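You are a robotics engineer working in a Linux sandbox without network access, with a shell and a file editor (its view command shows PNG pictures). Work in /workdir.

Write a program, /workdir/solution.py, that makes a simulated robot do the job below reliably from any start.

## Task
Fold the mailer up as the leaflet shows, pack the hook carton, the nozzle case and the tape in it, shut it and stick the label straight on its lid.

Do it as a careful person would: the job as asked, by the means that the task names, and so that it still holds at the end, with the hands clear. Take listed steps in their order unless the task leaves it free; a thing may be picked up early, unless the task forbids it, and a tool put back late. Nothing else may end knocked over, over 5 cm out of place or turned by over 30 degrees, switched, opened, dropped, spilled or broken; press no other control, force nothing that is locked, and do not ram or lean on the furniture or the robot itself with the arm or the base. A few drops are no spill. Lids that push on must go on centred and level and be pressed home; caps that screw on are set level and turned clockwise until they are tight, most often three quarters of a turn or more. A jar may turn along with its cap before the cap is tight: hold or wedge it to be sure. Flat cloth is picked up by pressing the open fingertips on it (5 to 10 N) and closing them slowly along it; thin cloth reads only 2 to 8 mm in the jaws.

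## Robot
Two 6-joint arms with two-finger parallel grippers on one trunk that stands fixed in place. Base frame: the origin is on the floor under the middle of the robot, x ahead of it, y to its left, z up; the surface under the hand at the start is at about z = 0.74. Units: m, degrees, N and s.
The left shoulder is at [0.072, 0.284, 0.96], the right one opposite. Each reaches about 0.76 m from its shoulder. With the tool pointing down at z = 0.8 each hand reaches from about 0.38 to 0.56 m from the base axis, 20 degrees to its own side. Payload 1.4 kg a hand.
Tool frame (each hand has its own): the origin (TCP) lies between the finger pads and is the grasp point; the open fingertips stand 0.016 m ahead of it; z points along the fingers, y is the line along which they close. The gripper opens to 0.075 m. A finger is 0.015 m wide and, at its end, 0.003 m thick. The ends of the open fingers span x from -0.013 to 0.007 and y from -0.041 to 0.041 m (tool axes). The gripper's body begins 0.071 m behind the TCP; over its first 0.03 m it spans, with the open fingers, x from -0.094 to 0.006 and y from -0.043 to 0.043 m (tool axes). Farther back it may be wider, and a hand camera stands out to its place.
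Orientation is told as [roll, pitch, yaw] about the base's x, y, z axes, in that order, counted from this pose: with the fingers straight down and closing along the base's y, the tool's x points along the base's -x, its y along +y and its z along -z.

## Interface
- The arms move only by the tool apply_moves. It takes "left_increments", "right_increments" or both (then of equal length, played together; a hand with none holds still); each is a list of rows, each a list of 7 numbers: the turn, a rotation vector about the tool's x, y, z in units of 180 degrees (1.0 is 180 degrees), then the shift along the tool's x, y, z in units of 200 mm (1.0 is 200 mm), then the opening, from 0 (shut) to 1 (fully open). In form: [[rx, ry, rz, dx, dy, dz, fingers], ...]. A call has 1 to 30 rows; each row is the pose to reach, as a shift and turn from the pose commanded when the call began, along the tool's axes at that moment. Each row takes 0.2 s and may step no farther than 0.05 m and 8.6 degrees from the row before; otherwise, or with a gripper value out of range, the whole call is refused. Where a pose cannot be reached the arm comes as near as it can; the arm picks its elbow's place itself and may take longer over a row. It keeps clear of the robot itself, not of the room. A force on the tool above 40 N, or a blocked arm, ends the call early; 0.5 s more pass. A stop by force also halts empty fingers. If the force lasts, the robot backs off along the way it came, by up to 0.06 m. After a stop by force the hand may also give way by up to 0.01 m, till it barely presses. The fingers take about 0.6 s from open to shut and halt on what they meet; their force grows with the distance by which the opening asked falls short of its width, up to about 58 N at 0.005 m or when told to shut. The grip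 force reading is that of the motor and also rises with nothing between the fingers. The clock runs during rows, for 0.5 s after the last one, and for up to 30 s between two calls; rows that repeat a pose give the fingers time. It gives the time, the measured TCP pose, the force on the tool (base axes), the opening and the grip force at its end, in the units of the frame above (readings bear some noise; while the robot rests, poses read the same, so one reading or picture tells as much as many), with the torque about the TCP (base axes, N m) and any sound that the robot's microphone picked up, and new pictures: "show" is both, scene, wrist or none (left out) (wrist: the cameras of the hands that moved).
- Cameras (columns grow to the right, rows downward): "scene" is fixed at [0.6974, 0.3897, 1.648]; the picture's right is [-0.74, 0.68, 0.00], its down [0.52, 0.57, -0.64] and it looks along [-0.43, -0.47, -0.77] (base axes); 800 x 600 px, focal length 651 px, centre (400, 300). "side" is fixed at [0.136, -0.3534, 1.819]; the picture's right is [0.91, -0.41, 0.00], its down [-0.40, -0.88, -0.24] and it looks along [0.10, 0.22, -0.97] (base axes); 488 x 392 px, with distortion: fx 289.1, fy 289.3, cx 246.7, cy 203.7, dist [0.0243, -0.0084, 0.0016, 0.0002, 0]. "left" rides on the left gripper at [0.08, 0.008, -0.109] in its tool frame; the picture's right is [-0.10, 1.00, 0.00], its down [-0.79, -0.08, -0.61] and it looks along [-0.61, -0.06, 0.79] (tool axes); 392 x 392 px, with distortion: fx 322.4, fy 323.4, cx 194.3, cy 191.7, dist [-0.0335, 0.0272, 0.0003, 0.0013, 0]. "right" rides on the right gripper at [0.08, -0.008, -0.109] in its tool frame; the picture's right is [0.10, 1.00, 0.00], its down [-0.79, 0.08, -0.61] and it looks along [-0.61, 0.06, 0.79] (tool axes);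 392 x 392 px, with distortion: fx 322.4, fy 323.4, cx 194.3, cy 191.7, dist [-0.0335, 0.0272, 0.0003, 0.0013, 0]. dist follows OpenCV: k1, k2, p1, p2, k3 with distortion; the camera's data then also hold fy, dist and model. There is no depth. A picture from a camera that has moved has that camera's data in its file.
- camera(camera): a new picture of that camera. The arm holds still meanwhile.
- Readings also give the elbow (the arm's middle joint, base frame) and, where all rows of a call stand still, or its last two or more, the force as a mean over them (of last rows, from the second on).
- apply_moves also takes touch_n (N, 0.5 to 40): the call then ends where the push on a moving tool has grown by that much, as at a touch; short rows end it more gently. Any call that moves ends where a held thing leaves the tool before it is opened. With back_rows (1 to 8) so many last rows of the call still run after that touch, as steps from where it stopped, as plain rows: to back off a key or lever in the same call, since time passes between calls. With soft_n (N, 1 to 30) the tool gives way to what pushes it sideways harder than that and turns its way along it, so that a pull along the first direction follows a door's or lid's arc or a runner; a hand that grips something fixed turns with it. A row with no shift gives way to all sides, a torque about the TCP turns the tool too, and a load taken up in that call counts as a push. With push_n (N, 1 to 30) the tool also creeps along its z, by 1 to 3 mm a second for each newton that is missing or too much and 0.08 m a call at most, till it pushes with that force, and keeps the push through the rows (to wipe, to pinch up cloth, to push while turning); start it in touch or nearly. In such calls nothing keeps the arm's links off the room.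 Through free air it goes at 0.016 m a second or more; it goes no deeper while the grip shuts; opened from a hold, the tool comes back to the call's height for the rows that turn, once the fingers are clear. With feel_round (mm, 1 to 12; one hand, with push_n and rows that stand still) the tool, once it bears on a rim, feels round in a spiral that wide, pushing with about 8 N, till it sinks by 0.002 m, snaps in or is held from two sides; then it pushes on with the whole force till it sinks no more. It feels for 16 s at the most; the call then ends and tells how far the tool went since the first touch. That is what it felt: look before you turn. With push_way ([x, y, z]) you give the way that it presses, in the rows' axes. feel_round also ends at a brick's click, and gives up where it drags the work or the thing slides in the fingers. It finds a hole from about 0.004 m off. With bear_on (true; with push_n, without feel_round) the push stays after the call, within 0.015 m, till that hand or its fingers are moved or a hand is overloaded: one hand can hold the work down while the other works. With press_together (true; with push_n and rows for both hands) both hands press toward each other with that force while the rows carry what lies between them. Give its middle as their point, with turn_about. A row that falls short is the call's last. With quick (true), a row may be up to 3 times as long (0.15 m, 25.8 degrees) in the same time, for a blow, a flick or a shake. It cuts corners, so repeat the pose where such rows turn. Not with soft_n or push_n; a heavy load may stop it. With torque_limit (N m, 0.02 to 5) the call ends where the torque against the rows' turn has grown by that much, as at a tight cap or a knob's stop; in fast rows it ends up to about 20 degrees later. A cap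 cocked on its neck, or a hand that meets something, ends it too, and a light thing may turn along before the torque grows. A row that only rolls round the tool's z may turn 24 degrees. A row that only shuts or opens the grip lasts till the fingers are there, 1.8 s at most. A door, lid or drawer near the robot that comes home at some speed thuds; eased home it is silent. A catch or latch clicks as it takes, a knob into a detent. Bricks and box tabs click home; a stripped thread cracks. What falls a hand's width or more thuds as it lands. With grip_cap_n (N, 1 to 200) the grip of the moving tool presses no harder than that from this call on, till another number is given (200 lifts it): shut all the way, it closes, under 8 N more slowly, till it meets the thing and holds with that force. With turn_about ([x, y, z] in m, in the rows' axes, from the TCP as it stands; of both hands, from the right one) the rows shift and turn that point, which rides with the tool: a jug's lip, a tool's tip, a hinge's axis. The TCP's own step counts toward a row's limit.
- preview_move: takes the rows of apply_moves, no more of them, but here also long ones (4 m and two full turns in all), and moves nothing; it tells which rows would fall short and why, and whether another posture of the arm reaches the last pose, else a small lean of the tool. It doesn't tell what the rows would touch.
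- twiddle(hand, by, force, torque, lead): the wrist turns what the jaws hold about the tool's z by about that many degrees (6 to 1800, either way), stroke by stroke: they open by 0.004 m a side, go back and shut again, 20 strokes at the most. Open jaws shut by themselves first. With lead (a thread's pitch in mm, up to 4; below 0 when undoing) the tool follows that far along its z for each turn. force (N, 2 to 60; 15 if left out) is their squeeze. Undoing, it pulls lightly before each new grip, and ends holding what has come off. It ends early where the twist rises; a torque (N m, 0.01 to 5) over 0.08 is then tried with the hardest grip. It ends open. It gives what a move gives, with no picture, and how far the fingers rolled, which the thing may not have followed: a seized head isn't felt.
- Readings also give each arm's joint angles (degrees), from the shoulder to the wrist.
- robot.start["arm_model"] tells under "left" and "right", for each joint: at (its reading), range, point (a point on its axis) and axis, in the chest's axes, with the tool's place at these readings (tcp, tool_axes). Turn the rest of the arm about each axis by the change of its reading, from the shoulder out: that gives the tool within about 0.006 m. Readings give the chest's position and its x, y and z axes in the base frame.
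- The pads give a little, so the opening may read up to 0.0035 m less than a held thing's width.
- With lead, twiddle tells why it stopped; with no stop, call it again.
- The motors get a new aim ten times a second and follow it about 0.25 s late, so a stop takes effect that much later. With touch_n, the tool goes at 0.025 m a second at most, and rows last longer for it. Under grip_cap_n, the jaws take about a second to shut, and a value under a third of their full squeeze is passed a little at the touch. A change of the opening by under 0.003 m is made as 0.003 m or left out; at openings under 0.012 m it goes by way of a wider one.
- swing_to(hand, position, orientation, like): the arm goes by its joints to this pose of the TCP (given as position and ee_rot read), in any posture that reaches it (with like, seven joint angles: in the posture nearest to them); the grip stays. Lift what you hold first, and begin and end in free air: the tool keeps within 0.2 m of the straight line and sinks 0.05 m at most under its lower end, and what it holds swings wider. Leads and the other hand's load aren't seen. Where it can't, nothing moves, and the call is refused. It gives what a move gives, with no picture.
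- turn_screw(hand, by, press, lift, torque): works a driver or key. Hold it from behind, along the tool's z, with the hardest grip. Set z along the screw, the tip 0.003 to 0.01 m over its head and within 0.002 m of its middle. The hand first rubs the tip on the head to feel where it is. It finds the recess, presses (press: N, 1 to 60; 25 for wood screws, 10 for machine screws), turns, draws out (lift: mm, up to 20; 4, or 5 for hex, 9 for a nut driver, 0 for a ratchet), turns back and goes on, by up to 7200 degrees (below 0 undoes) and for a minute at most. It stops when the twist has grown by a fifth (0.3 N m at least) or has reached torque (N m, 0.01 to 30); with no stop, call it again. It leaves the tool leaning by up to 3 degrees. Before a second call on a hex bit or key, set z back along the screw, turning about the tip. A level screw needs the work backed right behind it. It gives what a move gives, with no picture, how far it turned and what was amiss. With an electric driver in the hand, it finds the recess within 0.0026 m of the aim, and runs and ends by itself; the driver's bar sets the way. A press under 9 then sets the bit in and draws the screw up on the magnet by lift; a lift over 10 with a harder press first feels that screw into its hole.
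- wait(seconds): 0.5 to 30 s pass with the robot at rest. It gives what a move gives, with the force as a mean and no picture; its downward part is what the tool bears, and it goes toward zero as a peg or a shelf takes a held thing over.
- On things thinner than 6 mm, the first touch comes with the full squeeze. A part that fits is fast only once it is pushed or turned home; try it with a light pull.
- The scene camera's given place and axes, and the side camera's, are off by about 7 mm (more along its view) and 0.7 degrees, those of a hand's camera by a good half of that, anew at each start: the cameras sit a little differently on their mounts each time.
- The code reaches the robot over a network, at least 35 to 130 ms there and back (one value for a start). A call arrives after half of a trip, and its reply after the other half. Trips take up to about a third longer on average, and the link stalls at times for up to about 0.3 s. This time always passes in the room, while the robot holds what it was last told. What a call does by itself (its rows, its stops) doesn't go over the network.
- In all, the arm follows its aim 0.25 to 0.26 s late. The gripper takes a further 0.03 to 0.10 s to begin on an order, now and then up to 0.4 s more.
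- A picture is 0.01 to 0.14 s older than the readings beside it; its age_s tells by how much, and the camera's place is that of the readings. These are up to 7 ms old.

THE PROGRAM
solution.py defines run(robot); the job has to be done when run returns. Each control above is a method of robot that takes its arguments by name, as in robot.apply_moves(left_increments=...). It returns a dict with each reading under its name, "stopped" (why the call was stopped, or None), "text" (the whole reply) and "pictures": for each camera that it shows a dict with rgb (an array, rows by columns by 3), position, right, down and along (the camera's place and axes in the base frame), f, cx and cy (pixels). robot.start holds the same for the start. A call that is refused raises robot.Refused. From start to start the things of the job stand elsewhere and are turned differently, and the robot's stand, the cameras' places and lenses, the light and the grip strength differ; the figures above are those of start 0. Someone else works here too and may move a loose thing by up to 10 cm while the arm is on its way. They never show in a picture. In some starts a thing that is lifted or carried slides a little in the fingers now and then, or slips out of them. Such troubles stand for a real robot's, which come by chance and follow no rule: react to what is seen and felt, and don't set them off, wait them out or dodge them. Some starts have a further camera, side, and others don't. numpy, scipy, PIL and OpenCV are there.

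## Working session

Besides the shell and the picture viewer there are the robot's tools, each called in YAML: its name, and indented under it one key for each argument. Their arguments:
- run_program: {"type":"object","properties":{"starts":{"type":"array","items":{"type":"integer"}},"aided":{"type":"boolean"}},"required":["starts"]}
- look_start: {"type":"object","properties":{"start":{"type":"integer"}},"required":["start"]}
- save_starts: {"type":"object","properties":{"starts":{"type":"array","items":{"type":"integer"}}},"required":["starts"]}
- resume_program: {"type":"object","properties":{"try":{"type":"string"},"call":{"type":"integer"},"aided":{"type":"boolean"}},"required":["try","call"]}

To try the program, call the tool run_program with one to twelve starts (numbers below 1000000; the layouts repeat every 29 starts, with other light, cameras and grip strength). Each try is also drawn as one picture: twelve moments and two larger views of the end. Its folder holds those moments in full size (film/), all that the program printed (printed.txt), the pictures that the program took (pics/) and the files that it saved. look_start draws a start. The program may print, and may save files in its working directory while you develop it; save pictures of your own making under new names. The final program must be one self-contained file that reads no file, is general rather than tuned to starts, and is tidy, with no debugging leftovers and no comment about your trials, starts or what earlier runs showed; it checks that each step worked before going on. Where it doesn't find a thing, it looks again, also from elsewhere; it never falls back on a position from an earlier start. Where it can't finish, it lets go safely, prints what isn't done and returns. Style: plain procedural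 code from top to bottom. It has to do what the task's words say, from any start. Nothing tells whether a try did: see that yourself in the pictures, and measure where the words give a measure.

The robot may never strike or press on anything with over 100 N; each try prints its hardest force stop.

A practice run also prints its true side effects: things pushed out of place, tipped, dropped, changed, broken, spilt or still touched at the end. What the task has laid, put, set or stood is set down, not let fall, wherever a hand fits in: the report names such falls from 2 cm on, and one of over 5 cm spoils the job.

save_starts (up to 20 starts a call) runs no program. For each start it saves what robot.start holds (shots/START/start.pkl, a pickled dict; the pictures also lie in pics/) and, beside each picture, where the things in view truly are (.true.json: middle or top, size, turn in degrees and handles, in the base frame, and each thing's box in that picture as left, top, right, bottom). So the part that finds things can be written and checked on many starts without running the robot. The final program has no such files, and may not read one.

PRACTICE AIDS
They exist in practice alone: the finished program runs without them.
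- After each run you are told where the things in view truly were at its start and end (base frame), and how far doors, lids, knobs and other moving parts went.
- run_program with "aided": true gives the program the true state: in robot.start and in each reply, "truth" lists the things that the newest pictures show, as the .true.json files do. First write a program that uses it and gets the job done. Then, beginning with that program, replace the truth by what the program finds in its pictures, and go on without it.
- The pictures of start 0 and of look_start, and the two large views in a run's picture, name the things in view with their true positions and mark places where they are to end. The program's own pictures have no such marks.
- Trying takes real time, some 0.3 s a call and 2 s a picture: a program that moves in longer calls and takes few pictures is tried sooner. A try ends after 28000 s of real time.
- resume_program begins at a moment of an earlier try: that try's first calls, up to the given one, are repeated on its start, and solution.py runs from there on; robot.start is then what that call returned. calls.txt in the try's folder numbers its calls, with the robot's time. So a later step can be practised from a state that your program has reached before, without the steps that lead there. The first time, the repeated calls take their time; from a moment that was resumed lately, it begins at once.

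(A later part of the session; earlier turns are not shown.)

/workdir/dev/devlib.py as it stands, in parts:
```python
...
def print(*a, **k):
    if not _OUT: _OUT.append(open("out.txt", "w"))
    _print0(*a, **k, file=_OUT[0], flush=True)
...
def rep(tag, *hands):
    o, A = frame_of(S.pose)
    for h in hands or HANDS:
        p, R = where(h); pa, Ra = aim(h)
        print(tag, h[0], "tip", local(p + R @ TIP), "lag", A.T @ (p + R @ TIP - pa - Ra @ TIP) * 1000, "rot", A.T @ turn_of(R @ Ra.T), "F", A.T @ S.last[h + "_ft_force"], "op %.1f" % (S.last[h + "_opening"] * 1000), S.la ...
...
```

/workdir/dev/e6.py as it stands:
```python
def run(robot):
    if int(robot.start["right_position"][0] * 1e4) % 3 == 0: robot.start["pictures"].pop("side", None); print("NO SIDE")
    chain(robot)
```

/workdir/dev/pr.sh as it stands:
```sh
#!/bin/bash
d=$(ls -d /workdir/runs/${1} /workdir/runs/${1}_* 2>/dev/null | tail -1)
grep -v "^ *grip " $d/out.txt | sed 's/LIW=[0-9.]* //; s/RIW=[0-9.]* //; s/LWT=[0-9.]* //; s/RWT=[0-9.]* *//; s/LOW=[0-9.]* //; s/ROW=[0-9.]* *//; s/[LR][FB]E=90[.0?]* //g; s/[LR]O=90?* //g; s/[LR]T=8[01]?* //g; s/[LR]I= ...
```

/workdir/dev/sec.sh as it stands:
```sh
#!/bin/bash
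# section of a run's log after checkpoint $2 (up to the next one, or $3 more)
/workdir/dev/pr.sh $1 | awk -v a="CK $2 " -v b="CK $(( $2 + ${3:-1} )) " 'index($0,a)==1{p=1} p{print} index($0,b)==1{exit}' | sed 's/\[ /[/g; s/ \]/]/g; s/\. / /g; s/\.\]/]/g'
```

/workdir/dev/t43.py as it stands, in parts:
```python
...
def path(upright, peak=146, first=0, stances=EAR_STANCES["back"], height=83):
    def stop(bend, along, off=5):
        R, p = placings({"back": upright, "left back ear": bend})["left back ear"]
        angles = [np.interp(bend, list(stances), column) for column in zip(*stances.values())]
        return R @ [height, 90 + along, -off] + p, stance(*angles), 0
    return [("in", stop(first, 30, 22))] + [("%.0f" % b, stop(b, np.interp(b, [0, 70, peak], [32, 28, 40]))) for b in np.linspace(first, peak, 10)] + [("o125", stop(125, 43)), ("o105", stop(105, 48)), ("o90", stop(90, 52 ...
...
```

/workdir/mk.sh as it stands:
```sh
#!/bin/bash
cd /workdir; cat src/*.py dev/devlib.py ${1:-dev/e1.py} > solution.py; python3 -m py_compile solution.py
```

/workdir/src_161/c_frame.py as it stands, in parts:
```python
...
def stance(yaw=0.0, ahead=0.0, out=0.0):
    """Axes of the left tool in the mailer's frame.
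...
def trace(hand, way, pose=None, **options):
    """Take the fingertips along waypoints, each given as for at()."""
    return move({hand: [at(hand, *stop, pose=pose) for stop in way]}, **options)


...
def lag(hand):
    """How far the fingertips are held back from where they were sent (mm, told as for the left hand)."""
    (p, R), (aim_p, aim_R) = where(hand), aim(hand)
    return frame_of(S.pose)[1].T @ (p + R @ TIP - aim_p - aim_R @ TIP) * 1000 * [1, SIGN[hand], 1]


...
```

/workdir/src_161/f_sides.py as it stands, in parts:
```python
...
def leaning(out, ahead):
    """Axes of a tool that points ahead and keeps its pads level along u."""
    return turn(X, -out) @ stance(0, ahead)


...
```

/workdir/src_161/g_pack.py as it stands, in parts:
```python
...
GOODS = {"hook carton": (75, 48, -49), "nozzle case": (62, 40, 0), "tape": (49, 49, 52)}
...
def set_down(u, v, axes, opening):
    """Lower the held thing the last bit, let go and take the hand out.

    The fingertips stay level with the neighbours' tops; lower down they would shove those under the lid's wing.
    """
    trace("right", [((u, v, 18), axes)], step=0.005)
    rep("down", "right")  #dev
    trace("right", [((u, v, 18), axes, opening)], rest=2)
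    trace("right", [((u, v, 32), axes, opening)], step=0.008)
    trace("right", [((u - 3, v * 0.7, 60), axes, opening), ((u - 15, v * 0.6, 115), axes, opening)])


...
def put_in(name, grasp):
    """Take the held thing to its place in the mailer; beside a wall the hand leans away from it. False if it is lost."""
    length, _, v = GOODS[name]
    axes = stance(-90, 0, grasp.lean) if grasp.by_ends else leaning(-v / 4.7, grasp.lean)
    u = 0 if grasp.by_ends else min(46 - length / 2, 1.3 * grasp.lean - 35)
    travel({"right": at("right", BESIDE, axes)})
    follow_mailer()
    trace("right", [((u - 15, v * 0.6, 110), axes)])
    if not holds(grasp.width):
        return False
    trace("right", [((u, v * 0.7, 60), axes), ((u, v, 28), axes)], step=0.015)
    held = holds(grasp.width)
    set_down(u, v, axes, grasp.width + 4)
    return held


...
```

View /workdir/runs/161_start196/film.png

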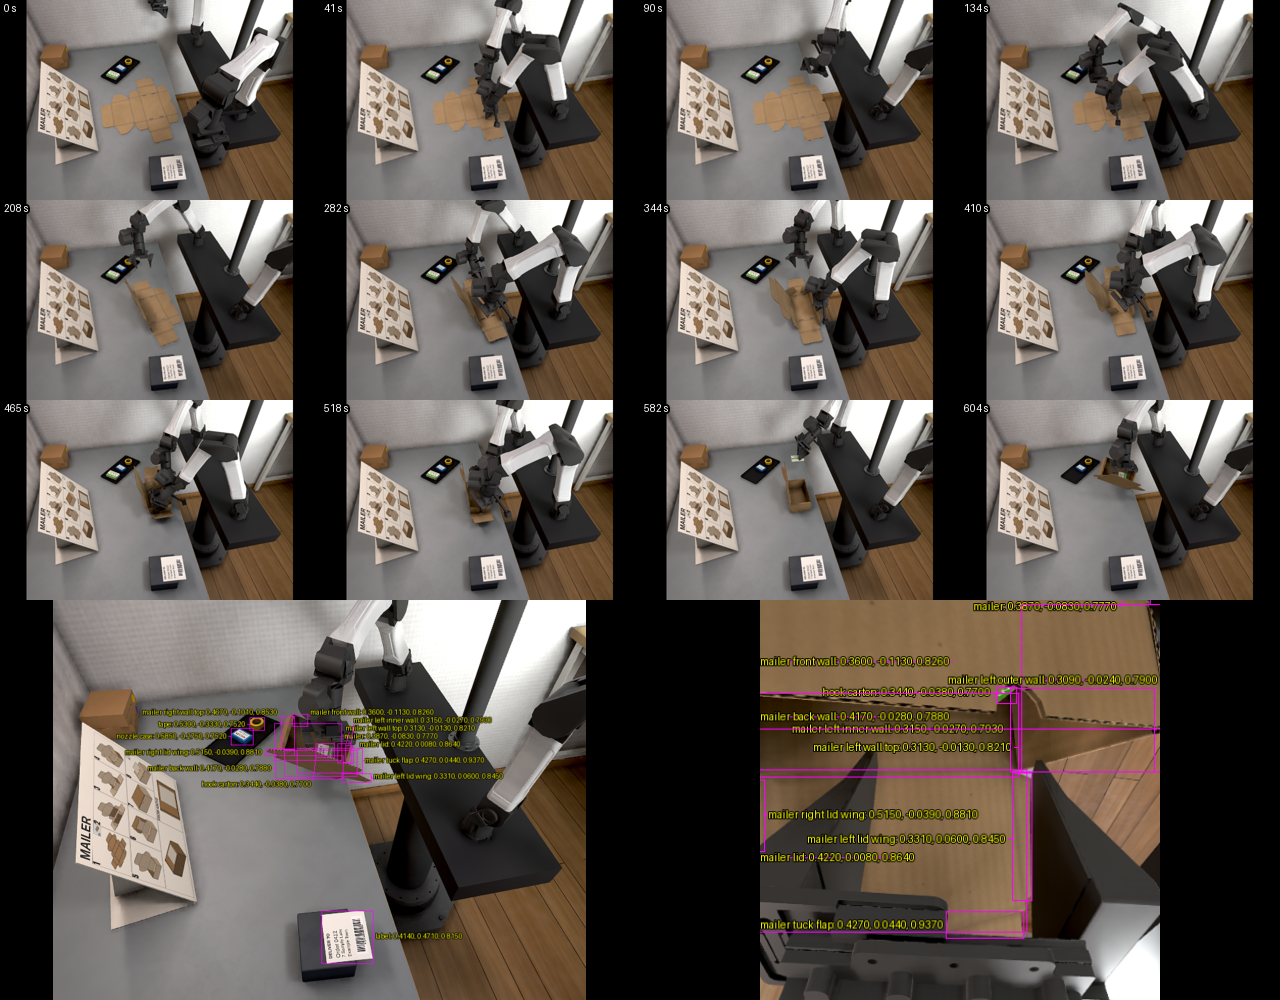

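View /workdir/runs/161_start210/film.png

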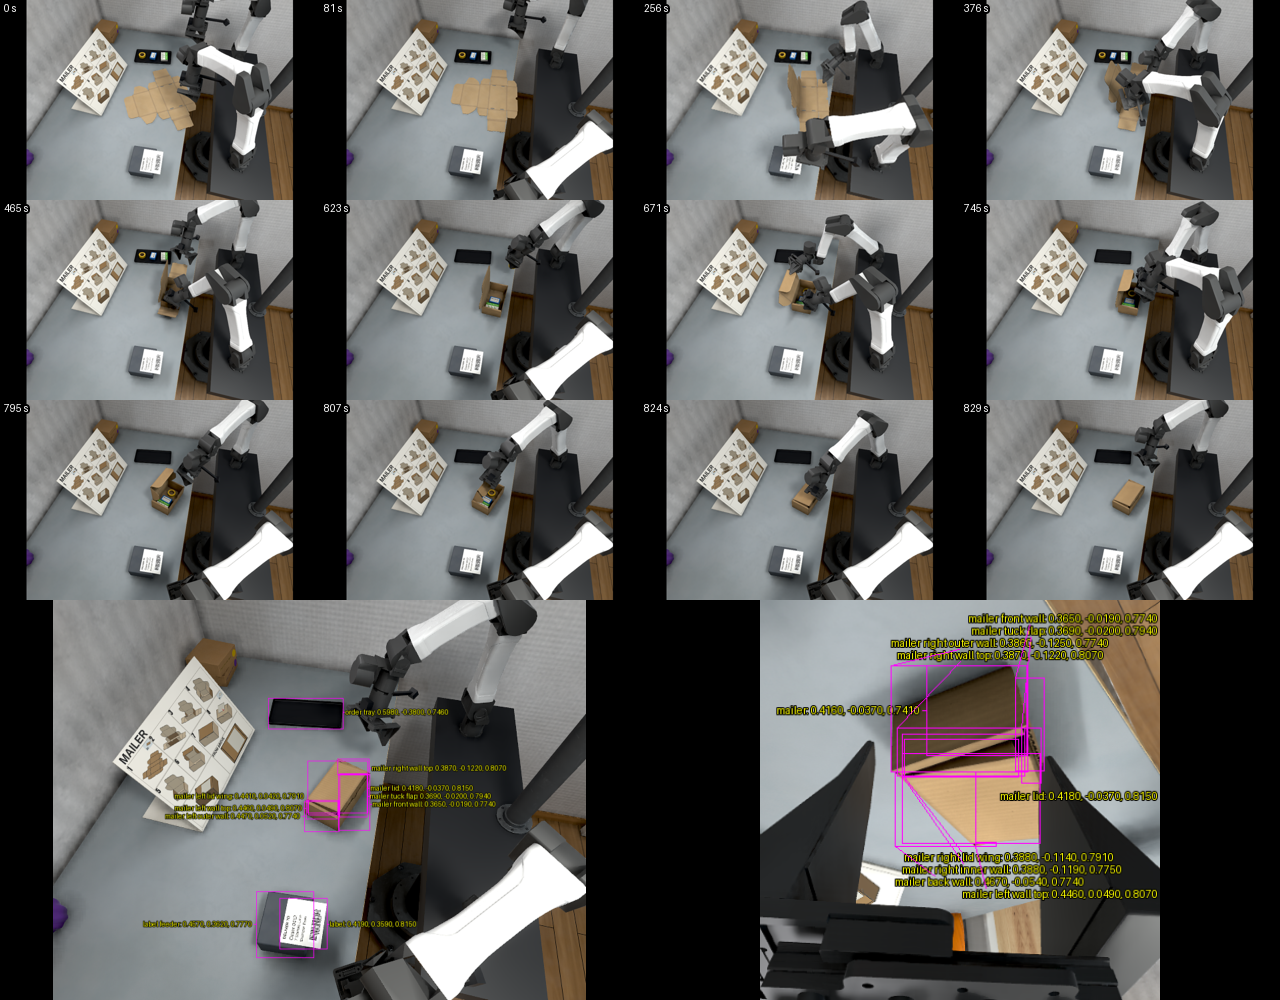

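```bash
cd /workdir && sed -n 415,452p runs/161_start196/calls.txt | cut -c1-200; for s in 186 187 188 189 190 191 192 193 194 195; do echo == $s; dev/sec.sh 161_start$s 3 | grep -E "gripped|down|items|beside|regripped"; done
```

```text
415 560.4 s camera
416 564.0 s apply_moves
417 564.1 s camera
418 564.2 s camera
419 568.7 s apply_moves
420 568.8 s camera
421 570.7 s apply_moves
422 572.1 s apply_moves
423 573.5 s apply_moves
424 577.3 s apply_moves
425 578.5 s apply_moves
426 579.9 s apply_moves
427 582.3 s apply_moves
428 582.4 s camera
429 582.5 s camera
430 585.1 s apply_moves
431 587.1 s apply_moves
432 588.1 s apply_moves
433 589.5 s apply_moves
434 590.5 s apply_moves
435 591.9 s apply_moves
436 595.7 s apply_moves
437 595.7 s camera
438 595.9 s camera
439 595.9 s camera
440 596.0 s camera
441 599.4 s apply_moves
442 599.5 s camera
443 599.5 s camera
444 599.6 s camera
445 599.7 s camera
446 603.1 s apply_moves
447 603.2 s camera
448 603.3 s camera
449 603.4 s camera
450 603.5 s camera
== 186
gripped 0 False r tip [-124.5 -358.8 11.7] lag [2.1 -0.6 0.7] rot [0.1 -0.1 -0] F [1.7 -0 -0.4] op 47.3 
gripped 32 False r tip [-128.7 -352.7 10.4] lag [-0.1 -1.6 -0.6] rot [-0.1 -0 -0.2] F [0.2 -0.1 0.6] op 47.3 
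down r tip [6.1 48 19] lag [-0.5 -1 1] rot [-0 0.2 0.2] F [-1.9 -2.5 0.8] op 47.3 
 items hook 9 47 11 y0 t0
gripped 32 True r tip [-159 -438.6 10.4] lag [0.4 0 -0.6] rot [0.3 -0.1 -0.1] F [-0.2 0 0.1] op 61.9 
down r tip [3.7 1.6 21] lag [3.7 1.6 3] rot [0.3 -0.6 -0.3] F [-2.5 -0.4 2.1] op 61.9 
 items hook 9 48 11 y-0 t0 nozz 4 -3 11 y-1 t0
gripped 32 False r tip [-190.6 -502.9 10.9] lag [1.2 -2 -0.1] rot [-0.6 -0.4 0.3] F [-1 -0.9 4] op 47.9 
down r tip [7.3 -51.8 20.2] lag [0.7 0.2 2.2] rot [-0 -0 -0.3] F [-0.3 0.8 1.2] op 47.9 
 items hook 9 48 11 y0 t0 nozz 5 2 11 y-3 t0 tape -2 -52 11 y-6 t0
== 187
gripped 32 False r tip [146.2 -415.1 10.9] lag [-0.2 -0.5 -0.1] rot [0 -0.2 -0.1] F [3 -0.3 0.3] op 47.3 
down r tip [4.8 48.4 17.8] lag [-1.8 -0.6 -0.2] rot [-0.2 0.1 0.2] F [0.9 -0.4 1.3] op 47.3 
 items hook 5 46 11 y1 t0
gripped 32 False r tip [66.2 -429.4 10.5] lag [0.3 -0.2 -0.5] rot [-0.1 0 0.1] F [-1.2 -0.1 -0.5] op 39.8 
down r tip [6.5 0.5 24] lag [-0.1 0.5 6] rot [-0.1 -0.2 -0.2] F [-3.5 -1.7 15.1] op 39.8 
 items hook 6 46 11 y2 t0 nozz 2 -3 11 y1 t0
gripped 32 False r tip [-12.1 -441.1 10.9] lag [-0.4 0.4 -0.1] rot [-0 -0 0.1] F [0.5 0.4 0] op 47.9 
down r tip [7.8 -52.2 19.9] lag [1.2 -0.2 1.9] rot [0.2 -0.2 -0.1] F [-1.3 -0 1.8] op 47.9 
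 items hook 5 47 11 y2 t0 nozz 3 3 11 y2 t0 tape 3 -51 11 y-57 t0
== 188
gripped 32 False r tip [213.5 -381.6 8] lag [-2.5 -2.5 -3] rot [-0.2 0.1 -0.1] F [2.2 -0.6 1.5] op 47.1 
down r tip [4.1 47.3 13.3] lag [-2.5 -1.7 -4.7] rot [-0.3 0.6 -0.2] F [-0.2 0.3 -0.3] op 47.1 
 items hook 14 46 11 y-1 t0
gripped 32 False r tip [172.1 -309.2 7] lag [-2.9 -2.1 -4] rot [-0.3 0.3 -0.2] F [0.2 0.2 0.4] op 39.9 
down r tip [4.3 -2.4 12.7] lag [-2.3 -2.4 -5.3] rot [-0.9 0.4 -0.3] F [-2.9 -4.6 1.4] op 39.9 
 items hook 14 47 11 y-2 t0 nozz 9 -4 11 y-2 t0
gripped 32 False r tip [129.7 -244.5 6.5] lag [-2.9 -2.1 -4.5] rot [-0.5 0.5 -0.2] F [-0.2 0.8 -0.8] op 47.1 
down r tip [5 -53.8 14.6] lag [-1.6 -1.8 -3.4] rot [-0.5 0.2 -0.2] F [-0.8 -1 1.8] op 47.1 
 items hook 15 48 11 y-2 t0 nozz 10 4 11 y-2 t0 tape 7 -51 11 y16 t0
== 189
gripped 32 False r tip [50.4 -388.5 10] lag [0.7 0.2 -1] rot [-0.2 -0.1 0.1] F [3.1 0.6 0.5] op 47.2 
down r tip [5.1 48.2 17.9] lag [-1.5 -0.8 -0.1] rot [0 0.4 0] F [-0.8 -0.6 1.3] op 47.2 
 items hook 6 46 11 y3 t0
gripped 32 False r tip [133.8 -377.4 11.7] lag [-0.1 0.7 0.7] rot [0.2 -0.1 0.2] F [-3.5 0.2 -0.4] op 40.0 
down r tip [6.6 -0.1 19.5] lag [-0 -0.1 1.5] rot [-0.1 0.1 -0.1] F [0.1 0.2 1.5] op 40.0 
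 items hook 6 47 11 y3 t0 nozz 6 -4 11 y-2 t0
gripped 32 False r tip [215.4 -369.9 11.6] lag [-0.6 -0.2 0.6] rot [-0.2 0 0.2] F [0.4 -0.2 0.5] op 47.2 
down r tip [7.1 -51.4 20.3] lag [0.5 0.6 2.3] rot [0 -0.2 -0.2] F [0.7 2.2 0.8] op 47.2 
 items hook 7 48 11 y2 t0 nozz 8 3 11 y0 t0 tape 2 -51 11 y-75 t0
== 190
gripped 32 False r tip [99.4 -309.1 13.4] lag [-0.4 0.9 2.4] rot [-0 0.1 0.3] F [0.1 0.5 -0.2] op 46.9 
down r tip [4.9 48.5 19.2] lag [-1.7 -0.5 1.2] rot [-0.2 -0.1 0.3] F [-2.6 -3.8 3.1] op 46.9 
 items hook 13 49 11 y1 t0
gripped 32 False r tip [99.2 -389.4 11.2] lag [0.3 0.4 0.2] rot [0 -0.1 -0.1] F [-0.2 0 -0.2] op 39.7 
down r tip [7 -0.6 18.8] lag [0.4 -0.6 0.8] rot [0.2 -0.2 -0.1] F [-1.2 -0.8 0.5] op 39.7 
 items hook 13 49 11 y0 t0 nozz 7 -1 11 y1 t0
gripped 32 False r tip [97.1 -472.6 10.6] lag [1.9 0.5 -0.4] rot [0 -0.1 0.3] F [-0.4 0 -0.1] op 46.9 
down r tip [7.3 -51.1 19.4] lag [0.7 0.9 1.4] rot [-0 -0.2 0.1] F [-1.5 -1.5 0.7] op 46.9 
 items hook 13 48 11 y1 t0 nozz 9 2 11 y-1 t0 tape 4 -52 11 y16 t0
== 191
gripped 32 False r tip [-42.3 -261.3 11.8] lag [-0.1 -1.2 0.8] rot [0 0.2 0] F [0.1 0.2 0.2] op 46.6 
down r tip [6.3 48.1 19.9] lag [-0.3 -0.9 1.9] rot [-0.2 -0 0.2] F [0.1 1.3 4.2] op 46.6 
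 items hook 15 48 11 y1 t0
gripped 32 False r tip [4.6 -325.3 11.4] lag [1.9 -1.1 0.4] rot [-0.1 0.1 0] F [-1 -0.5 -0.7] op 39.1 
down r tip [6 -0.6 18.9] lag [-0.6 -0.6 0.9] rot [-0.4 0.1 0.1] F [-0.9 0.4 0.6] op 39.1 
 items hook 15 48 11 y1 t0 nozz 12 -2 11 y0 t0
gripped 32 False r tip [49.3 -387.7 11.3] lag [0.2 -0.3 0.3] rot [-0.1 0.1 0.1] F [0 -0.3 0.2] op 46.6 
down r tip [6.8 -52.9 20] lag [0.2 -0.9 2] rot [-0.2 -0 -0.2] F [-1.8 -0.9 3.4] op 46.6 
 items hook 15 48 11 y1 t0 nozz 13 1 11 y-2 t0 tape 11 -54 11 y43 t0
== 192
gripped 32 False r tip [-33.8 -337.2 11.8] lag [0.3 0.1 0.8] rot [0.1 0.2 -0.1] F [-0.8 -0.4 0.3] op 46.8 
down r tip [6.7 48 17.8] lag [0.1 -1 -0.2] rot [-0.3 0.3 0.2] F [-0.9 -1.8 0.4] op 46.8 
 items hook 12 47 11 y-1 t0
gripped 32 False r tip [46.1 -331.3 10.7] lag [0.4 0.3 -0.3] rot [-0.1 0.1 0.1] F [0.9 0.2 0.5] op 39.7 
down r tip [7.4 0.9 20.5] lag [0.8 0.9 2.5] rot [-0.3 -0 -0.1] F [-0.9 -0 1.7] op 39.7 
 items hook 12 49 11 y-1 t0 nozz 7 -1 11 y-1 t0
gripped 32 False r tip [129.3 -325.9 9.7] lag [-1.1 1 -1.3] rot [-0 0.3 0.1] F [-2.6 -0.4 0.8] op 48.0 
down r tip [6.5 -53.1 18.3] lag [-0.1 -1.1 0.3] rot [-0.1 -0.1 0.1] F [-3.7 -3.6 0.7] op 48.0 
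 items hook 12 49 11 y-0 t0 nozz 8 2 11 y-1 t0 tape 5 -52 11 y-86 t0
== 193
gripped 32 False r tip [118.4 -324.6 8.4] lag [-0.5 -0.4 -2.6] rot [0.6 0.2 -0.2] F [-0.1 -0.6 1.5] op 47.3 
down r tip [7.6 48.7 18.5] lag [1 -0.3 0.5] rot [0.6 0.3 -0] F [-1.2 -0.1 3.4] op 47.0 
 items hook 10 50 11 y-0 t0
gripped 32 False r tip [44.6 -357.6 6.7] lag [-0.6 1.2 -4.3] rot [0.4 0.1 -0.2] F [-0.2 0.3 -0.8] op 39.8 
down r tip [7.3 -1.3 17.4] lag [0.7 -1.3 -0.6] rot [0.3 0.3 -0.6] F [-0.5 -0.6 1.4] op 39.8 
 items hook 9 50 11 y-0 t0 nozz 7 -1 11 y-0 t0
gripped 32 False r tip [-31.3 -386.8 6.5] lag [-0.7 0.3 -4.5] rot [0.6 0.3 -0.4] F [-0.7 -0.7 0] op 48.3 
down r tip [8.2 -51.5 17.9] lag [1.6 0.5 -0.1] rot [0.2 0.2 -0.7] F [-1.4 -0.1 1.1] op 48.3 
 items hook 9 50 11 y0 t0 nozz 8 6 11 y0 t0 tape 8 -51 11 y-60 t0
== 194
gripped 32 False r tip [42.1 -388.5 10.4] lag [-0.4 0.3 -0.6] rot [-0 0.1 -0.1] F [-2 0.7 0.2] op 47.1 
down r tip [5.5 48.8 18.7] lag [-1.1 -0.2 0.7] rot [-0.2 0.1 0.2] F [-0.4 0.1 0.1] op 47.1 
 items hook 10 46 11 y-0 t0
gripped 32 False r tip [-38.9 -384.6 10.8] lag [-0.4 0.7 -0.2] rot [-0 -0 0.1] F [0.6 -0.2 -0.7] op 39.8 
down r tip [5.9 -2 18.7] lag [-0.7 -2 0.7] rot [-0 0 -0.1] F [0.3 -0.2 0.7] op 39.8 
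 items hook 10 46 11 y-0 t0 nozz 5 -4 11 y-1 t0
gripped 32 False r tip [-118.2 -379.1 9.9] lag [-0.6 -0.5 -1.1] rot [0.2 -0.1 -0.1] F [0.1 -0.1 1.1] op 48.1 
down r tip [7.6 -52 19.3] lag [1 -0 1.3] rot [0.1 -0.3 -0.2] F [-1.8 -0.7 1.5] op 48.1 
 items hook 10 47 11 y-1 t0 nozz 7 3 11 y-2 t0 tape 5 -51 11 y-32 t0
== 195
gripped 32 False r tip [-106.2 -408.6 11.7] lag [-0 1 0.7] rot [-0.2 0.2 0] F [0.7 -0.5 0.2] op 47.0 
down r tip [5.9 48.9 18.1] lag [-0.7 -0.1 0.1] rot [-0.1 0.3 0.1] F [1.3 1.9 -0.6] op 47.0 
 items hook 10 48 11 y2 t0
gripped 32 False r tip [-28.5 -380.7 11.4] lag [1.5 1.1 0.4] rot [-0.1 0.1 0.1] F [0.4 -1.1 0.4] op 39.6 
down r tip [7.2 1 18.7] lag [0.6 1 0.7] rot [-0.4 0.1 -0.1] F [0.8 1.8 0.4] op 39.6 
 items hook 10 49 11 y2 t0 nozz 5 -2 11 y-1 t0
gripped 32 False r tip [41.7 -348 11.2] lag [0 0.5 0.2] rot [-0.2 0 -0] F [-0.3 0.2 -0.2] op 48.1 
down r tip [6.8 -51.4 18.8] lag [0.2 0.6 0.8] rot [-0.1 -0.1 -0.2] F [0 0.5 1.5] op 48.1 
 items hook 10 48 11 y2 t0 nozz 4 4 11 y-0 t0 tape 7 -52 11 y-59 t0
```

```bash
cd /workdir && sed -n '/^VIEWPOINTS/,/}/p' src/d_see.py && sed -n '/^def last_state/,$p' src/d_see.py && cat dev/load.py && cat dev/t66.py | head -40; dev/pr.sh 161_start210 | grep -E "floor|STOP|SHORT"; dev/pr.sh 161_start196 | grep -E "floor|STOP|SHORT|ROOM"
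```

```text
VIEWPOINTS = {"side": ((-30, 165, 140), stance(-60, 5, 22), 75), "front": ((-70, 72, 160), stance(0, 28, 0), 75),
              "above": ((-25, 45, 150), stance(-90, 5, 8), 75), "lid": ((0, 85, 150), stance(-90, 5, -8), 75)}
def last_state():
    return np.r_[S.pose[:2] * 1000, 0, 0, 0, S.pose[2], [S.folds[hinge] for hinge in HINGES]]


def locate(*hands, worked=(), viewpoint="side"):
    """Bring these hands' cameras to the mailer and measure its pose and folds. Gives the views by name.

    Worked holds the folds that were just made, with the angles that they should have.
    """
    S.folds.update(worked)
    doubt = np.r_[10, 10, 0.7, 1, 1, 4, [0.1 if hinge in S.locked else 8 if hinge in worked else
                                         3 if abs(S.folds[hinge]) > 4 else 1 for hinge in HINGES]]
    for _ in range(3):
        if hands:
            travel({hand: at(hand, *VIEWPOINTS[viewpoint]) for hand in hands})
        views = [look(name) for name in (*S.fixed, *HANDS)]
        guess = last_state()
        state, share = fit_mailer(views, guess, doubt)
        if share < 0.75:
            print("wide search, share %.2f" % share)  #dev
            wide = fit_mailer(views, search_mailer(views, guess), np.where(doubt == 3, 8, doubt))
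            state, share = max((state, share), wide, key=lambda fit: fit[1])
        S.share, S.state = share, state  #dev
        if share > 0.55:
            S.pose, S.folds = np.r_[state[:2] / 1000, state[5]], dict(zip(HINGES, state[6:]))
            if np.linalg.norm(state[:2] - guess[:2]) < 45:
                return {view.name: view for view in views}
    raise Failed("the mailer is not seen as it should be")
import glob
exec("".join(open(f).read() for f in sorted(glob.glob("/workdir/src/*.py"))))
import pickle, json, sys, time
np.set_printoptions(precision=1, suppress=True, linewidth=200)
def start_of(st): return pickle.load(open(f"/workdir/shots/{st}/start.pkl", "rb"))
def truth_of(st):
    T = {}
    for f in glob.glob(f"/workdir/shots/{st}/pics/*.true.json"):
        for t in json.load(open(f))["things"]: T[t["name"]] = t
    return T
exec(open('dev/load.py').read())
class R0: pass
for st in range(29):
    r=R0(); r.start=start_of(st); begin(r); T=truth_of(st)
    label=np.r_[T['label']['centre'][:2],T['label']['yaw']+90]
    d,s,_=choose_scoop(label); print(st,label*[1000,1000,1],d,s,end=" | ")
lift: floor -0.3 held 15.4
ear floor -3.9
lift: floor -0.3 held 14.7
ear floor -2.4
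STOP stopped in row 5 (right hand): the force on the tool passed its limit 
SHORT stopped in row 5 (right hand): the force on the tool passed its limit at 53 N (the readings are from after the stop); the commanded po
lift: floor -1.2 held 13.7
ear floor -7.5
lift: floor -1.5 held 13.9
ear floor -8.7
```

```bash
cd /workdir && cat dev/show.py; python3 - <<'E'
import pickle,numpy as np
L=pickle.load(open('runs/161_start196/log.pkl','rb'))
for i,e in list(enumerate(L))[-18:]:
    T={t['name']:t for t in e['truth'] or []}
    print(i,e['tag'],e['name'],e['t'],np.round(e['hands']['right'][0],3),round(e['hands']['right'][2],4),T.get('mailer') and (T['mailer']['centre'],T['mailer']['yaw'],T['mailer']['tilt']))
E
```

```text
import sys, pickle, cv2, numpy as np, glob
run = (glob.glob(f"/workdir/runs/{sys.argv[1]}") + sorted(glob.glob(f"/workdir/runs/{sys.argv[1]}_*")))[0]
L = pickle.load(open(run + "/log.pkl", "rb"))
if len(sys.argv) == 2:
    print([(i, e["tag"], e["name"]) for i, e in enumerate(L)]); sys.exit()
idx = eval("list(" + sys.argv[2] + ")") if sys.argv[2] != "all" else range(len(L))
size = int(sys.argv[3]) if len(sys.argv) > 3 else 392
cols = int(sys.argv[4]) if len(sys.argv) > 4 else 4
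sys.path.insert(0, "/workdir/dev"); exec(open("/workdir/dev/load.py").read())
ims = []
for i in idx:
    e = L[i]; im = e["rgb"][..., ::-1]
    if e["name"] in ("scene", "side"):
        cam = Camera(*e["cam"]); c = np.array([e["pose"][0] + 0.02, e["pose"][1], 0.8]); q = project(cam, c)
        r = cam.focal[0] * 0.22 / np.linalg.norm(c - cam.p)
        M = np.array([[size / 2 / r, 0, size / 2 - q[0] * size / 2 / r], [0, size / 2 / r, size / 2 - q[1] * size / 2 / r]])
        im = cv2.warpAffine(im, M, (size, size), flags=cv2.INTER_CUBIC)
    else: im = cv2.resize(im[::-1, ::-1], (size, size), interpolation=cv2.INTER_CUBIC)
    im = np.ascontiguousarray(im); cv2.putText(im, f"{i % len(L)} {e['tag']} {e['name']}", (3, 14), 0, 0.5, (0, 0, 255), 1); ims.append(im)
while len(ims) % cols and len(ims) > cols: ims.append(ims[0] * 0)
cv2.imwrite("/workdir/v/a.png", np.vstack([np.hstack(ims[i:i + cols]) for i in range(0, len(ims), cols)]))
106 lock_sides:15 right 560.1 [ 0.36  -0.137  0.896] 0.0749 ([0.393, 0.031, 0.741], -91.0, 0)
107 lock_sides:15 scene 564.0 [ 0.291 -0.38   0.97 ] 0.0749 ([0.393, 0.031, 0.741], -91.0, 0)
108 lock_sides:15 side 564.0 [ 0.291 -0.38   0.97 ] 0.0749 ([0.393, 0.031, 0.741], -91.0, 0)
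109 lock_sides:15 right 568.7 [ 0.596 -0.189  0.856] 0.0749 ([0.393, 0.031, 0.741], -91.0, 0)
110 lock_sides:15 scene 582.3 [ 0.338 -0.184  0.875] 0.0477 ([0.393, 0.031, 0.741], -91.0, 0)
111 lock_sides:15 side 582.3 [ 0.338 -0.184  0.875] 0.0477 ([0.393, 0.031, 0.741], -91.0, 0)
112 seen_inside:2 scene 595.7 [ 0.366 -0.016  0.907] 0.0499 ([0.417, -0.034, 0.893], 5.0, 45)
113 seen_inside:2 side 595.7 [ 0.366 -0.016  0.907] 0.0499 ([0.417, -0.034, 0.893], 5.0, 45)
114 seen_inside:2 left 595.7 [ 0.366 -0.016  0.907] 0.0499 ([0.417, -0.034, 0.893], 5.0, 45)
115 seen_inside:2 right 595.7 [ 0.366 -0.016  0.907] 0.0499 ([0.417, -0.034, 0.893], 5.0, 45)
116 seen_inside:2 scene 599.4 [ 0.367 -0.016  0.907] 0.0502 ([0.417, -0.034, 0.892], 6.0, 45)
117 seen_inside:2 side 599.4 [ 0.367 -0.016  0.907] 0.0502 ([0.417, -0.034, 0.892], 6.0, 45)
118 seen_inside:2 left 599.4 [ 0.367 -0.016  0.907] 0.0502 ([0.417, -0.034, 0.892], 6.0, 45)
119 seen_inside:2 right 599.4 [ 0.367 -0.016  0.907] 0.0502 ([0.417, -0.034, 0.892], 6.0, 45)
120 seen_inside:2 scene 603.1 [ 0.367 -0.017  0.907] 0.0506 ([0.417, -0.034, 0.891], 6.0, 45)
121 seen_inside:2 side 603.1 [ 0.367 -0.017  0.907] 0.0506 ([0.414, -0.037, 0.892], 4.0, 45)
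122 seen_inside:2 left 603.1 [ 0.367 -0.017  0.907] 0.0506 ([0.39, -0.054, 0.852], -13.0, 43)
123 seen_inside:2 right 603.1 [ 0.367 -0.017  0.907] 0.0506 ([0.384, -0.074, 0.798], -26.0, 33)
```

```bash
cd /workdir && python3 dev/show.py 161_start196 "(110,111,112,113,115,114)" 480 3
```

```text
(no output)
```

View /workdir/v/a.png

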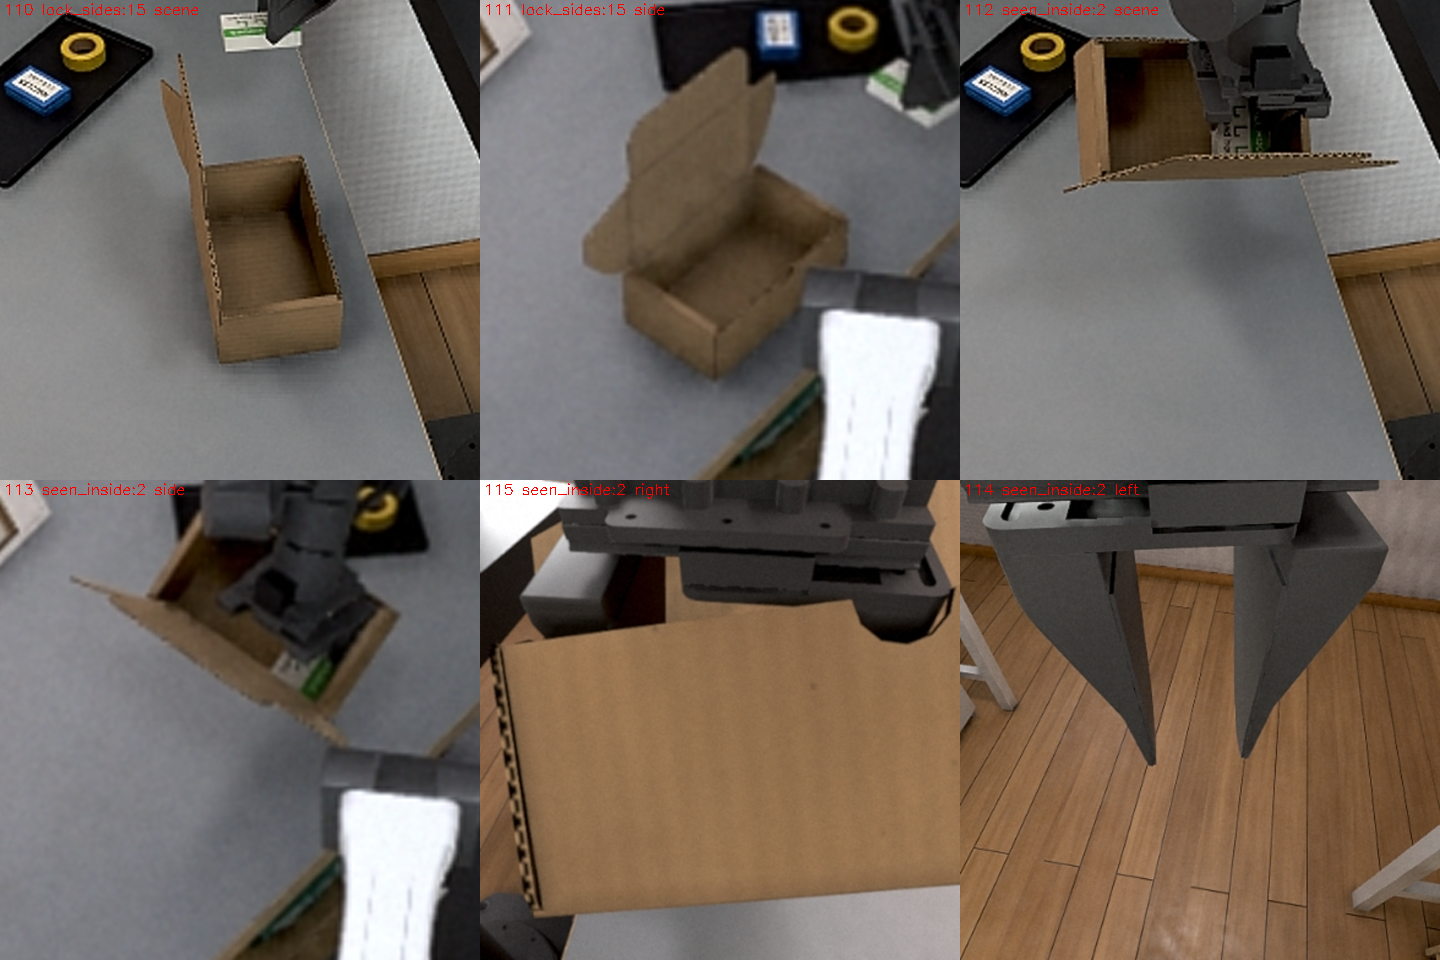

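```bash
cd /workdir && grep -A3 -E "^gripped (40|48)" runs/*/out.txt | grep -E "gripped|down|seen" | sed 's/  */ /g' | cut -c1-190 | tail -30; grep -ho "^gripped [0-9]* [A-Za-z]*" runs/1[3-6]*/out.txt | sort | uniq -c; grep -B6 -A3 "^STOP.*force" runs/161_start{210,188,193}/out.txt | sed 's/  */ /g' | cut -c14-170
```

```text
runs/119_start10/out.txt:gripped 48 False r tip [ -60.7 -612.9 17.4] lag [-3.6 -3.8 7.4] rot [-1.4 1.2 0.5] F [ 1.7 -3.2 0.6] op 47.1 
runs/119_start10/out.txt-down r tip [ 33.9 -50.5 41.6] lag [25.9 -0.5 28.6] rot [ 0. -8.3 0.1] F [-6.1 0.1 19.5] op 47.5 
runs/130_start126/out.txt:gripped 48 False r tip [ 300.3 -489.1 14.1] lag [ 0.6 -2. 4.1] rot [-0.6 -0.6 0.1] F [ 4.2 -2. 1.3] op 46.7 
runs/130_start126/out.txt-down r tip [ 19. -45.8 27. ] lag [11. 4.2 14. ] rot [ 1.2 -3.6 -1.1] F [-3.2 -0.8 13.7] op 46.7 
runs/130_start126/out.txt-seen_inside:2 c492 t646 (384 -35 2) moved -2 -5 1 err [-0.8 -0.4 -0.4] tilt 0.5 sh 0.98 
runs/135_start155/out.txt:gripped 48 False r tip [ 296.8 -498.4 14.2] lag [ 3.3 -0.9 4.2] rot [-0.4 -0.9 0.2] F [-4.2 1.5 1.8] op 46.9 
runs/135_start155/out.txt-down r tip [ 13.6 -50. 19.2] lag [5.6 2. 6.2] rot [ 0.5 -1.7 -0.5] F [-0.8 -0.1 5.2] op 46.9 
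runs/135_start155/out.txt-seen_inside:2 c496 t638 (389 -26 4) moved -3 -8 3 err [ 0.6 -0.4 -0.1] tilt 0.6 sh 0.98 
runs/138_start155/out.txt:gripped 48 False r tip [ 287.8 -505.1 14.4] lag [ 2.8 -2. 3.4] rot [-0.3 -0.5 0.4] F [-3.6 1.1 2. ] op 46.8 
runs/138_start155/out.txt-down r tip [ 17.9 -48.9 28.9] lag [ 9.9 3.1 10.9] rot [ 1.3 -3.1 -0.8] F [-4.3 -1.7 11.3] op 46.8 
runs/138_start155/out.txt-seen_inside:2 c486 t622 (386 -28 4) moved -2 -6 1 err [ 0.5 -0.1 -0.3] tilt 0.4 sh 0.98 
runs/154_start184/out.txt:gripped 48 False r tip [ 289.6 -508.6 14.9] lag [ 4.4 -0.7 3.9] rot [-0.4 -0.9 0.3] F [ 4. -1.1 2.6] op 47.0 
runs/154_start184/out.txt-down r tip [ 31.8 -47.6 29.3] lag [10.3 4.4 11.3] rot [ 1.3 -3.4 -0.8] F [-1.9 -1.5 10.5] op 46.9 
runs/154_start184/out.txt-seen_inside:2 c492 t706 (389 -21 3) moved -2 -5 0 err [-0.2 0.1 0.5] tilt 0.9 sh 0.99 
runs/161_start196/out.txt:gripped 48 False r tip [ 249.3 -242.3 11.2] lag [ 0.2 -0.6 0.2] rot [ 0.1 0.1 -0.2] F [ 0.2 -0.3 -0.7] op 47.7 
runs/161_start196/out.txt-down r tip [ 9.7 49. 22.2] lag [1.2 0. 4.2] rot [0.2 0. 0.1] F [-1.8 -3.4 6.1] op 47.7 
      1 gripped 0 False
    139 gripped 32 False
      9 gripped 32 True
      2 gripped 36 False
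      5 gripped 48 False
t210/out.txt-pinch_ears:18 c361 t450 (400 -67 -0) moved 1 1 -0 err [-0.9 -0.3 -0. ] tilt 0.6 sh 0.97 back=77/77 LBE=82/78 LT=12/7
t210/out.txt-pinch_ears:29 c369 t456 (401 -67 -1) moved 1 1 -1 err [-0.8 0.9 -0.2] tilt 0.7 sh 0.98 back=89 LFE=91/90 LBE=91/90 LT=12/7
t210/out.txt-lean l tip [ 4.6 92.9 5.9] lag [ 28.3 -18.6 19.9] rot [-3.9 -6.9 0.7] F [-2.6 -0.7 18.7] op 2.1 
t210/out.txt-lock_sides:5 c379 t465 (401 -67 -1) moved 0 -0 0 err [-0.6 0.7 -0.2] tilt 0.3 sh 0.98 front=87/87 LT=13/7
t210/out.txt-astride r tip [ -9.6 -75.5 58.6] lag [0.4 1.5 0.6] rot [ 0.1 0.3 -0.2] F [-1. -0.1 2.9] op 67.1 
t210/out.txt-squeezed r tip [ -5. -89.7 24.8] lag [3. 0.3 0.8] rot [-0.2 -0.5 -0. ] F [-2. -1.4 1.5] op 8.5 
t210/out.txt:STOP stopped in row 5 (right hand): the force on the tool passed its limit 
t210/out.txt-SHORT stopped in row 5 (right hand): the force on the tool passed its limit at 53 N (the readings are from after the stop); the commanded pose i
t210/out.txt-squeezed r tip [ -5.5 -90.4 19.6] lag [-5.5 -0.4 1.6] rot [-0.4 1.3 0.9] F [-10. -0.7 26.3] op 8.4 
t210/out.txt-SOUND heard: click, click

t188/out.txt-pinch_ears:29 c341 t440 (401 9 -1) moved 1 0 -1 err [-0.3 -1.1 -0.2] tilt 0.2 sh 0.94 back=87 LFE=91/91 LBE=94/91 LO=34/40 LT=18/6
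t188/out.txt-lean l tip [ 5.2 91. 7.1] lag [ 31.7 -17. 20. ] rot [-3.7 -7.6 0.9] F [-3.6 0.4 16.5] op 2.3 
t188/out.txt-lock_sides:5 c351 t449 (401 9 -1) moved 0 -0 -0 err [-0.3 -1.2 -0.4] tilt 0.2 sh 0.93 front=89/88 LBE=95/90 LO=34/40 LT=19/6 RO=35
t188/out.txt-astride r tip [ -8.5 -76. 59.3] lag [1.5 1. 1.3] rot [ 0.2 -0.4 -0.1] F [1.8 1.3 0.4] op 66.9 
t188/out.txt-squeezed r tip [ -5.2 -83.3 26.2] lag [2.8 6.7 2.2] rot [ 2.2 -0.4 -0.4] F [-1.3 -2.4 2.9] op 19.4 
t188/out.txt-squeezed r tip [ -1.4 -89.1 24.9] lag [-1.4 0.9 6.9] rot [0.1 0.2 0.1] F [-8.5 -2.3 22.5] op 8.7 
t188/out.txt:STOP stopped in row 4 (right hand): the force on the tool passed its limit 
t188/out.txt-SOUND heard: click, click
t188/out.txt-SHORT stopped in row 4 (right hand): the force on the tool passed its limit at 46 N (the readings are from after the stop); the commanded pose i
t188/out.txt-lean r tip [ 2. -92.7 13.1] lag [28.4 14.1 19.1] rot [ 2.6 -7.4 -1.1] F [-2.4 -1.5 23. ] op 8.7 

t193/out.txt-pinch_ears:18 c328 t428 (396 -50 0) moved -1 -0 0 err [-1.1 -2.1 -0.5] tilt 0.6 sh 0.95 back=78/77 LFE=77/82 LBE=80/76 LO=35/39 LT=15/7
t193/out.txt-pinch_ears:29 c336 t435 (397 -50 0) moved 1 -0 0 err [-1.2 -1.5 0.4] tilt 0.8 sh 0.95 back=86 LFE=90/90 LBE=91/90 LO=34/39 LT=15/7 RO=42/37
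t193/out.txt-lean l tip [ 6.6 92.5 9.5] lag [ 26.3 -14.9 19.9] rot [-3. -6.5 1. ] F [-0.8 -0.7 17.8] op 2.2 
t193/out.txt-lock_sides:5 c346 t444 (398 -49 0) moved 1 1 -0 err [-0.8 -0.6 0.3] tilt 0.6 sh 0.93 front=88/88 LO=34/39 LT=16/7 RO=37
t193/out.txt-astride r tip [ -7.9 -73.7 59.8] lag [2.1 3.3 1.8] rot [ 0.4 -0.3 0. ] F [ 2.4 3. -0.2] op 67.0 
t193/out.txt-squeezed r tip [ -4.9 -84. 25.8] lag [3.1 6. 1.8] rot [ 1.8 -0.1 -0.2] F [-0.6 -2.6 4. ] op 18.0 
t193/out.txt:STOP stopped in row 3 (left hand): the force on the tool passed its limit a
t193/out.txt-SHORT stopped in row 3 (left hand): the force on the tool passed its limit at 40 N (the readings are from after the stop); the commanded pose is
t193/out.txt-squeezed r tip [ 0.4 -87.2 26.7] lag [0. 0. 0.] rot [0. 0. 0.] F [1.5 1.2 2.2] op 8.5 stopped in row 3 (left hand): the force on the tool passed
t193/out.txt-SOUND heard: click, click
```

```bash
cd /workdir && python3 - <<'E'
import sys; sys.path.insert(0,'dev'); from sub import sub
sub('g_pack.py','''    trace("right", [((u, v, 18), axes)], step=0.005)
    rep("down", "right")  #dev
    trace("right", [((u, v, 18), axes, opening)], rest=2)
    trace("right", [((u, v, 32), axes, opening)], step=0.008)
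''','''    z = 20 - min(0, lag("right")[2])
    trace("right", [((u, v, z), axes)], step=0.005)
    rep("down", "right")  #dev
    trace("right", [((u, v, z), axes, opening)], rest=2)
    trace("right", [((u, v, z + 15), axes, opening)], step=0.008)
''')
sub('g_pack.py','''    """Take the held thing to its place in the mailer; beside a wall the hand leans away from it. False if it is lost."""
    length, _, v = GOODS[name]
    axes = stance(-90, 0, grasp.lean) if grasp.by_ends else leaning(-v / 4.7, grasp.lean)
    u = 0 if grasp.by_ends else min(46 - length / 2, 1.3 * grasp.lean - 35)
''','''    """Take the held thing to its place in the mailer. False if it is lost on the way.

    Beside a wall the hand leans away from it; it never leans so far back that it would meet the front wall.
    """
    (length, _, v), lean = GOODS[name], min(grasp.lean, 34)
    axes = stance(-90, 0, lean) if grasp.by_ends else leaning(-v / 4.7, lean)
    u = 0 if grasp.by_ends else min(46 - length / 2, 1.3 * lean - 35)
''')
E
grep -h "seen_inside" runs/161*/out.txt | sed 's/  */ /g' | cut -d' ' -f7-10 | paste - - - ; sed -n '/^def roll_side/,$p' src/f_sides.py; grep -n "^def " src/f_sides.py
```

```text
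moved 0 1 -0	moved -1 -3 2	moved -0 -1 0
moved 0 0 -0	moved 1 2 -0	moved -1 -3 1
moved 0 -0 -0	moved -0 1 -0	moved -1 -4 1
moved 0 -1 -0	moved -0 1 -0	moved -1 -4 1
moved 1 0 0	moved -0 0 -0	moved -1 -2 0
moved 2 0 -0	moved 0 -0 0	moved -1 -3 1
moved 0 0 -0	moved -0 1 -0	moved -1 -4 1
moved 0 0 0	moved -0 -0 -0	moved -1 -2 1
moved 0 -0 -0	moved -0 0 0	moved -1 -3 1
moved 0 -1 0	moved 0 1 -0	moved -1 -3 1
moved 0 0 0	moved -0 -1 -0	moved -5 -9 2
moved -3 -7 2		
def roll_side(hand):
    """Roll the side wall in and squeeze it. A pinch that slides down, firmer each time, then draws the tabs home."""
    axes = leaning(0, 28)
    for _ in range(3):
        if straddle_side(hand):
            break
        trace(hand, [((-10, 110, 130), axes, 68)])
        locate(hand, worked={hand + " outer": 40, hand + " top": 55, hand + " inner": 5})
    else:
        raise Failed("the %s side wall does not stay up" % hand)
    S.heard.clear()
    trace(hand, [((-10, 49, 43), axes, 56, -1)], step=0.008)
    trace(hand, [((-8, v, z), axes, opening, -1) for v, z, opening in ((59, 31, 42), (73, 22, 26))], step=0.008)
    for u, z, pinch in ((-8, 24, 12), (0, 18, 14), (-12, 22, 19), (0, 22, 24), (-8, 22, 26)):
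        trace(hand, [((u, 90, z), axes, 0)], rest=3, grip_cap_n=200)
        rep("squeezed", hand)  #dev
        if pinches_card(hand):
            trace(hand, [((u, 90, z - 2), axes, 0)], rest=3, grip_cap_n=pinch)
            trace(hand, [((u, 90, 2), axes, 0)], step=0.004)
        if "click" in S.heard:
            locked = {hand + " " + panel: angle for panel, angle in LOCKED_SIDE.items()}
            S.folds.update(locked, front=89.5, back=89)
            return S.locked.update(locked)
        trace(hand, [((u, 86, 26), axes, 30)], step=0.008)
    raise Failed("the %s side wall does not lock" % hand)


def hold_side(hand):
    """Pinch the finished side wall, the hand leaning well back out of the other one's way."""
    axes = leaning(0, 44)
    trace(hand, [((-5, 90, 20), leaning(0, 28), 24)], rest=2, grip_cap_n=200)
    trace(hand, [((8, 90, 22), axes, 24)])
    trace(hand, [((8, 90, 22), axes, 0)], rest=3)
    lean_on(hand)


def prepare_side(hand):
    """Fold both ears of a side in and take its wall off the table, while the other hand holds the front wall."""
    locate(hand, worked={"front": 81})
    for wall in ("back", "front"):
        ear = "%s %s ear" % (hand, wall)
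        for peak in (146, 154, 160):
            fold_ear(hand, wall, peak)
            locate(hand, worked={ear: 79, "back": 65})
            if S.folds[ear] > 67:
                break
        else:
            raise Failed("the %s does not stay in" % ear)
    for _ in range(3):
        raise_side(hand)
        locate(hand, worked={hand + " outer": 43, hand + " top": 6})
        if S.folds[hand + " outer"] > 25:
            return
    raise Failed("the %s side wall does not come up" % hand)


def prepare_sides():
    tilt_front_wall("left", 82)
    shift_mailer("left", (S.home, free_y("right side", [(S.home, 0)], -0.09, 0.12), 0))
    lean_on("left")
    prepare_side("right")
    park("right")
    shift_mailer("left", (S.home, free_y("left side", [(S.home, 0)], -0.15, 0.06), 0))
    locate("right")
    take_front_wall("right")
    let_go("left", 45, 70)
    lean_on("right")
    prepare_side("left")


def lock_sides():
    tilt_front_wall("right", 87)
    locate("left", worked={"front": 87})
    pinch_ears("left")
    let_go("right", 45, 70)
    locate("right", worked={"front": 88})
    roll_side("right")
    hold_side("right")
    let_go("left", 28, 80)
    locate("left")
    roll_side("left")
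    let_go("left", 30, 80)
    park("left")
    shift_mailer("right", (0.39, free_y("packing", [(0.39, 0)], -0.01, 0.035), 0))
    let_go("right", 30, 80)
    locate("right")
    park("right")
5:def let_go(hand, opening, back):
13:def turned(hand, point, axis, angle):
20:def tilt_front_wall(hand, angle):
25:def shift_mailer(hand, pose):
36:def take_front_wall(hand):
47:def insist(hand, stop, most=30):
59:def fold_ear(hand, wall, peak):
86:def on_inner_wall(outer, roll, along, u=0.0):
92:def leaning(out, ahead):
97:def raise_side(hand):
114:def pinch_ears(hand):
148:def straddle_side(hand):
169:def roll_side(hand):
196:def hold_side(hand):
205:def prepare_side(hand):
225:def prepare_sides():
239:def lock_sides():
```

```bash
cd /workdir && ./mk.sh dev/e6.py
```

```text
(no output)
```

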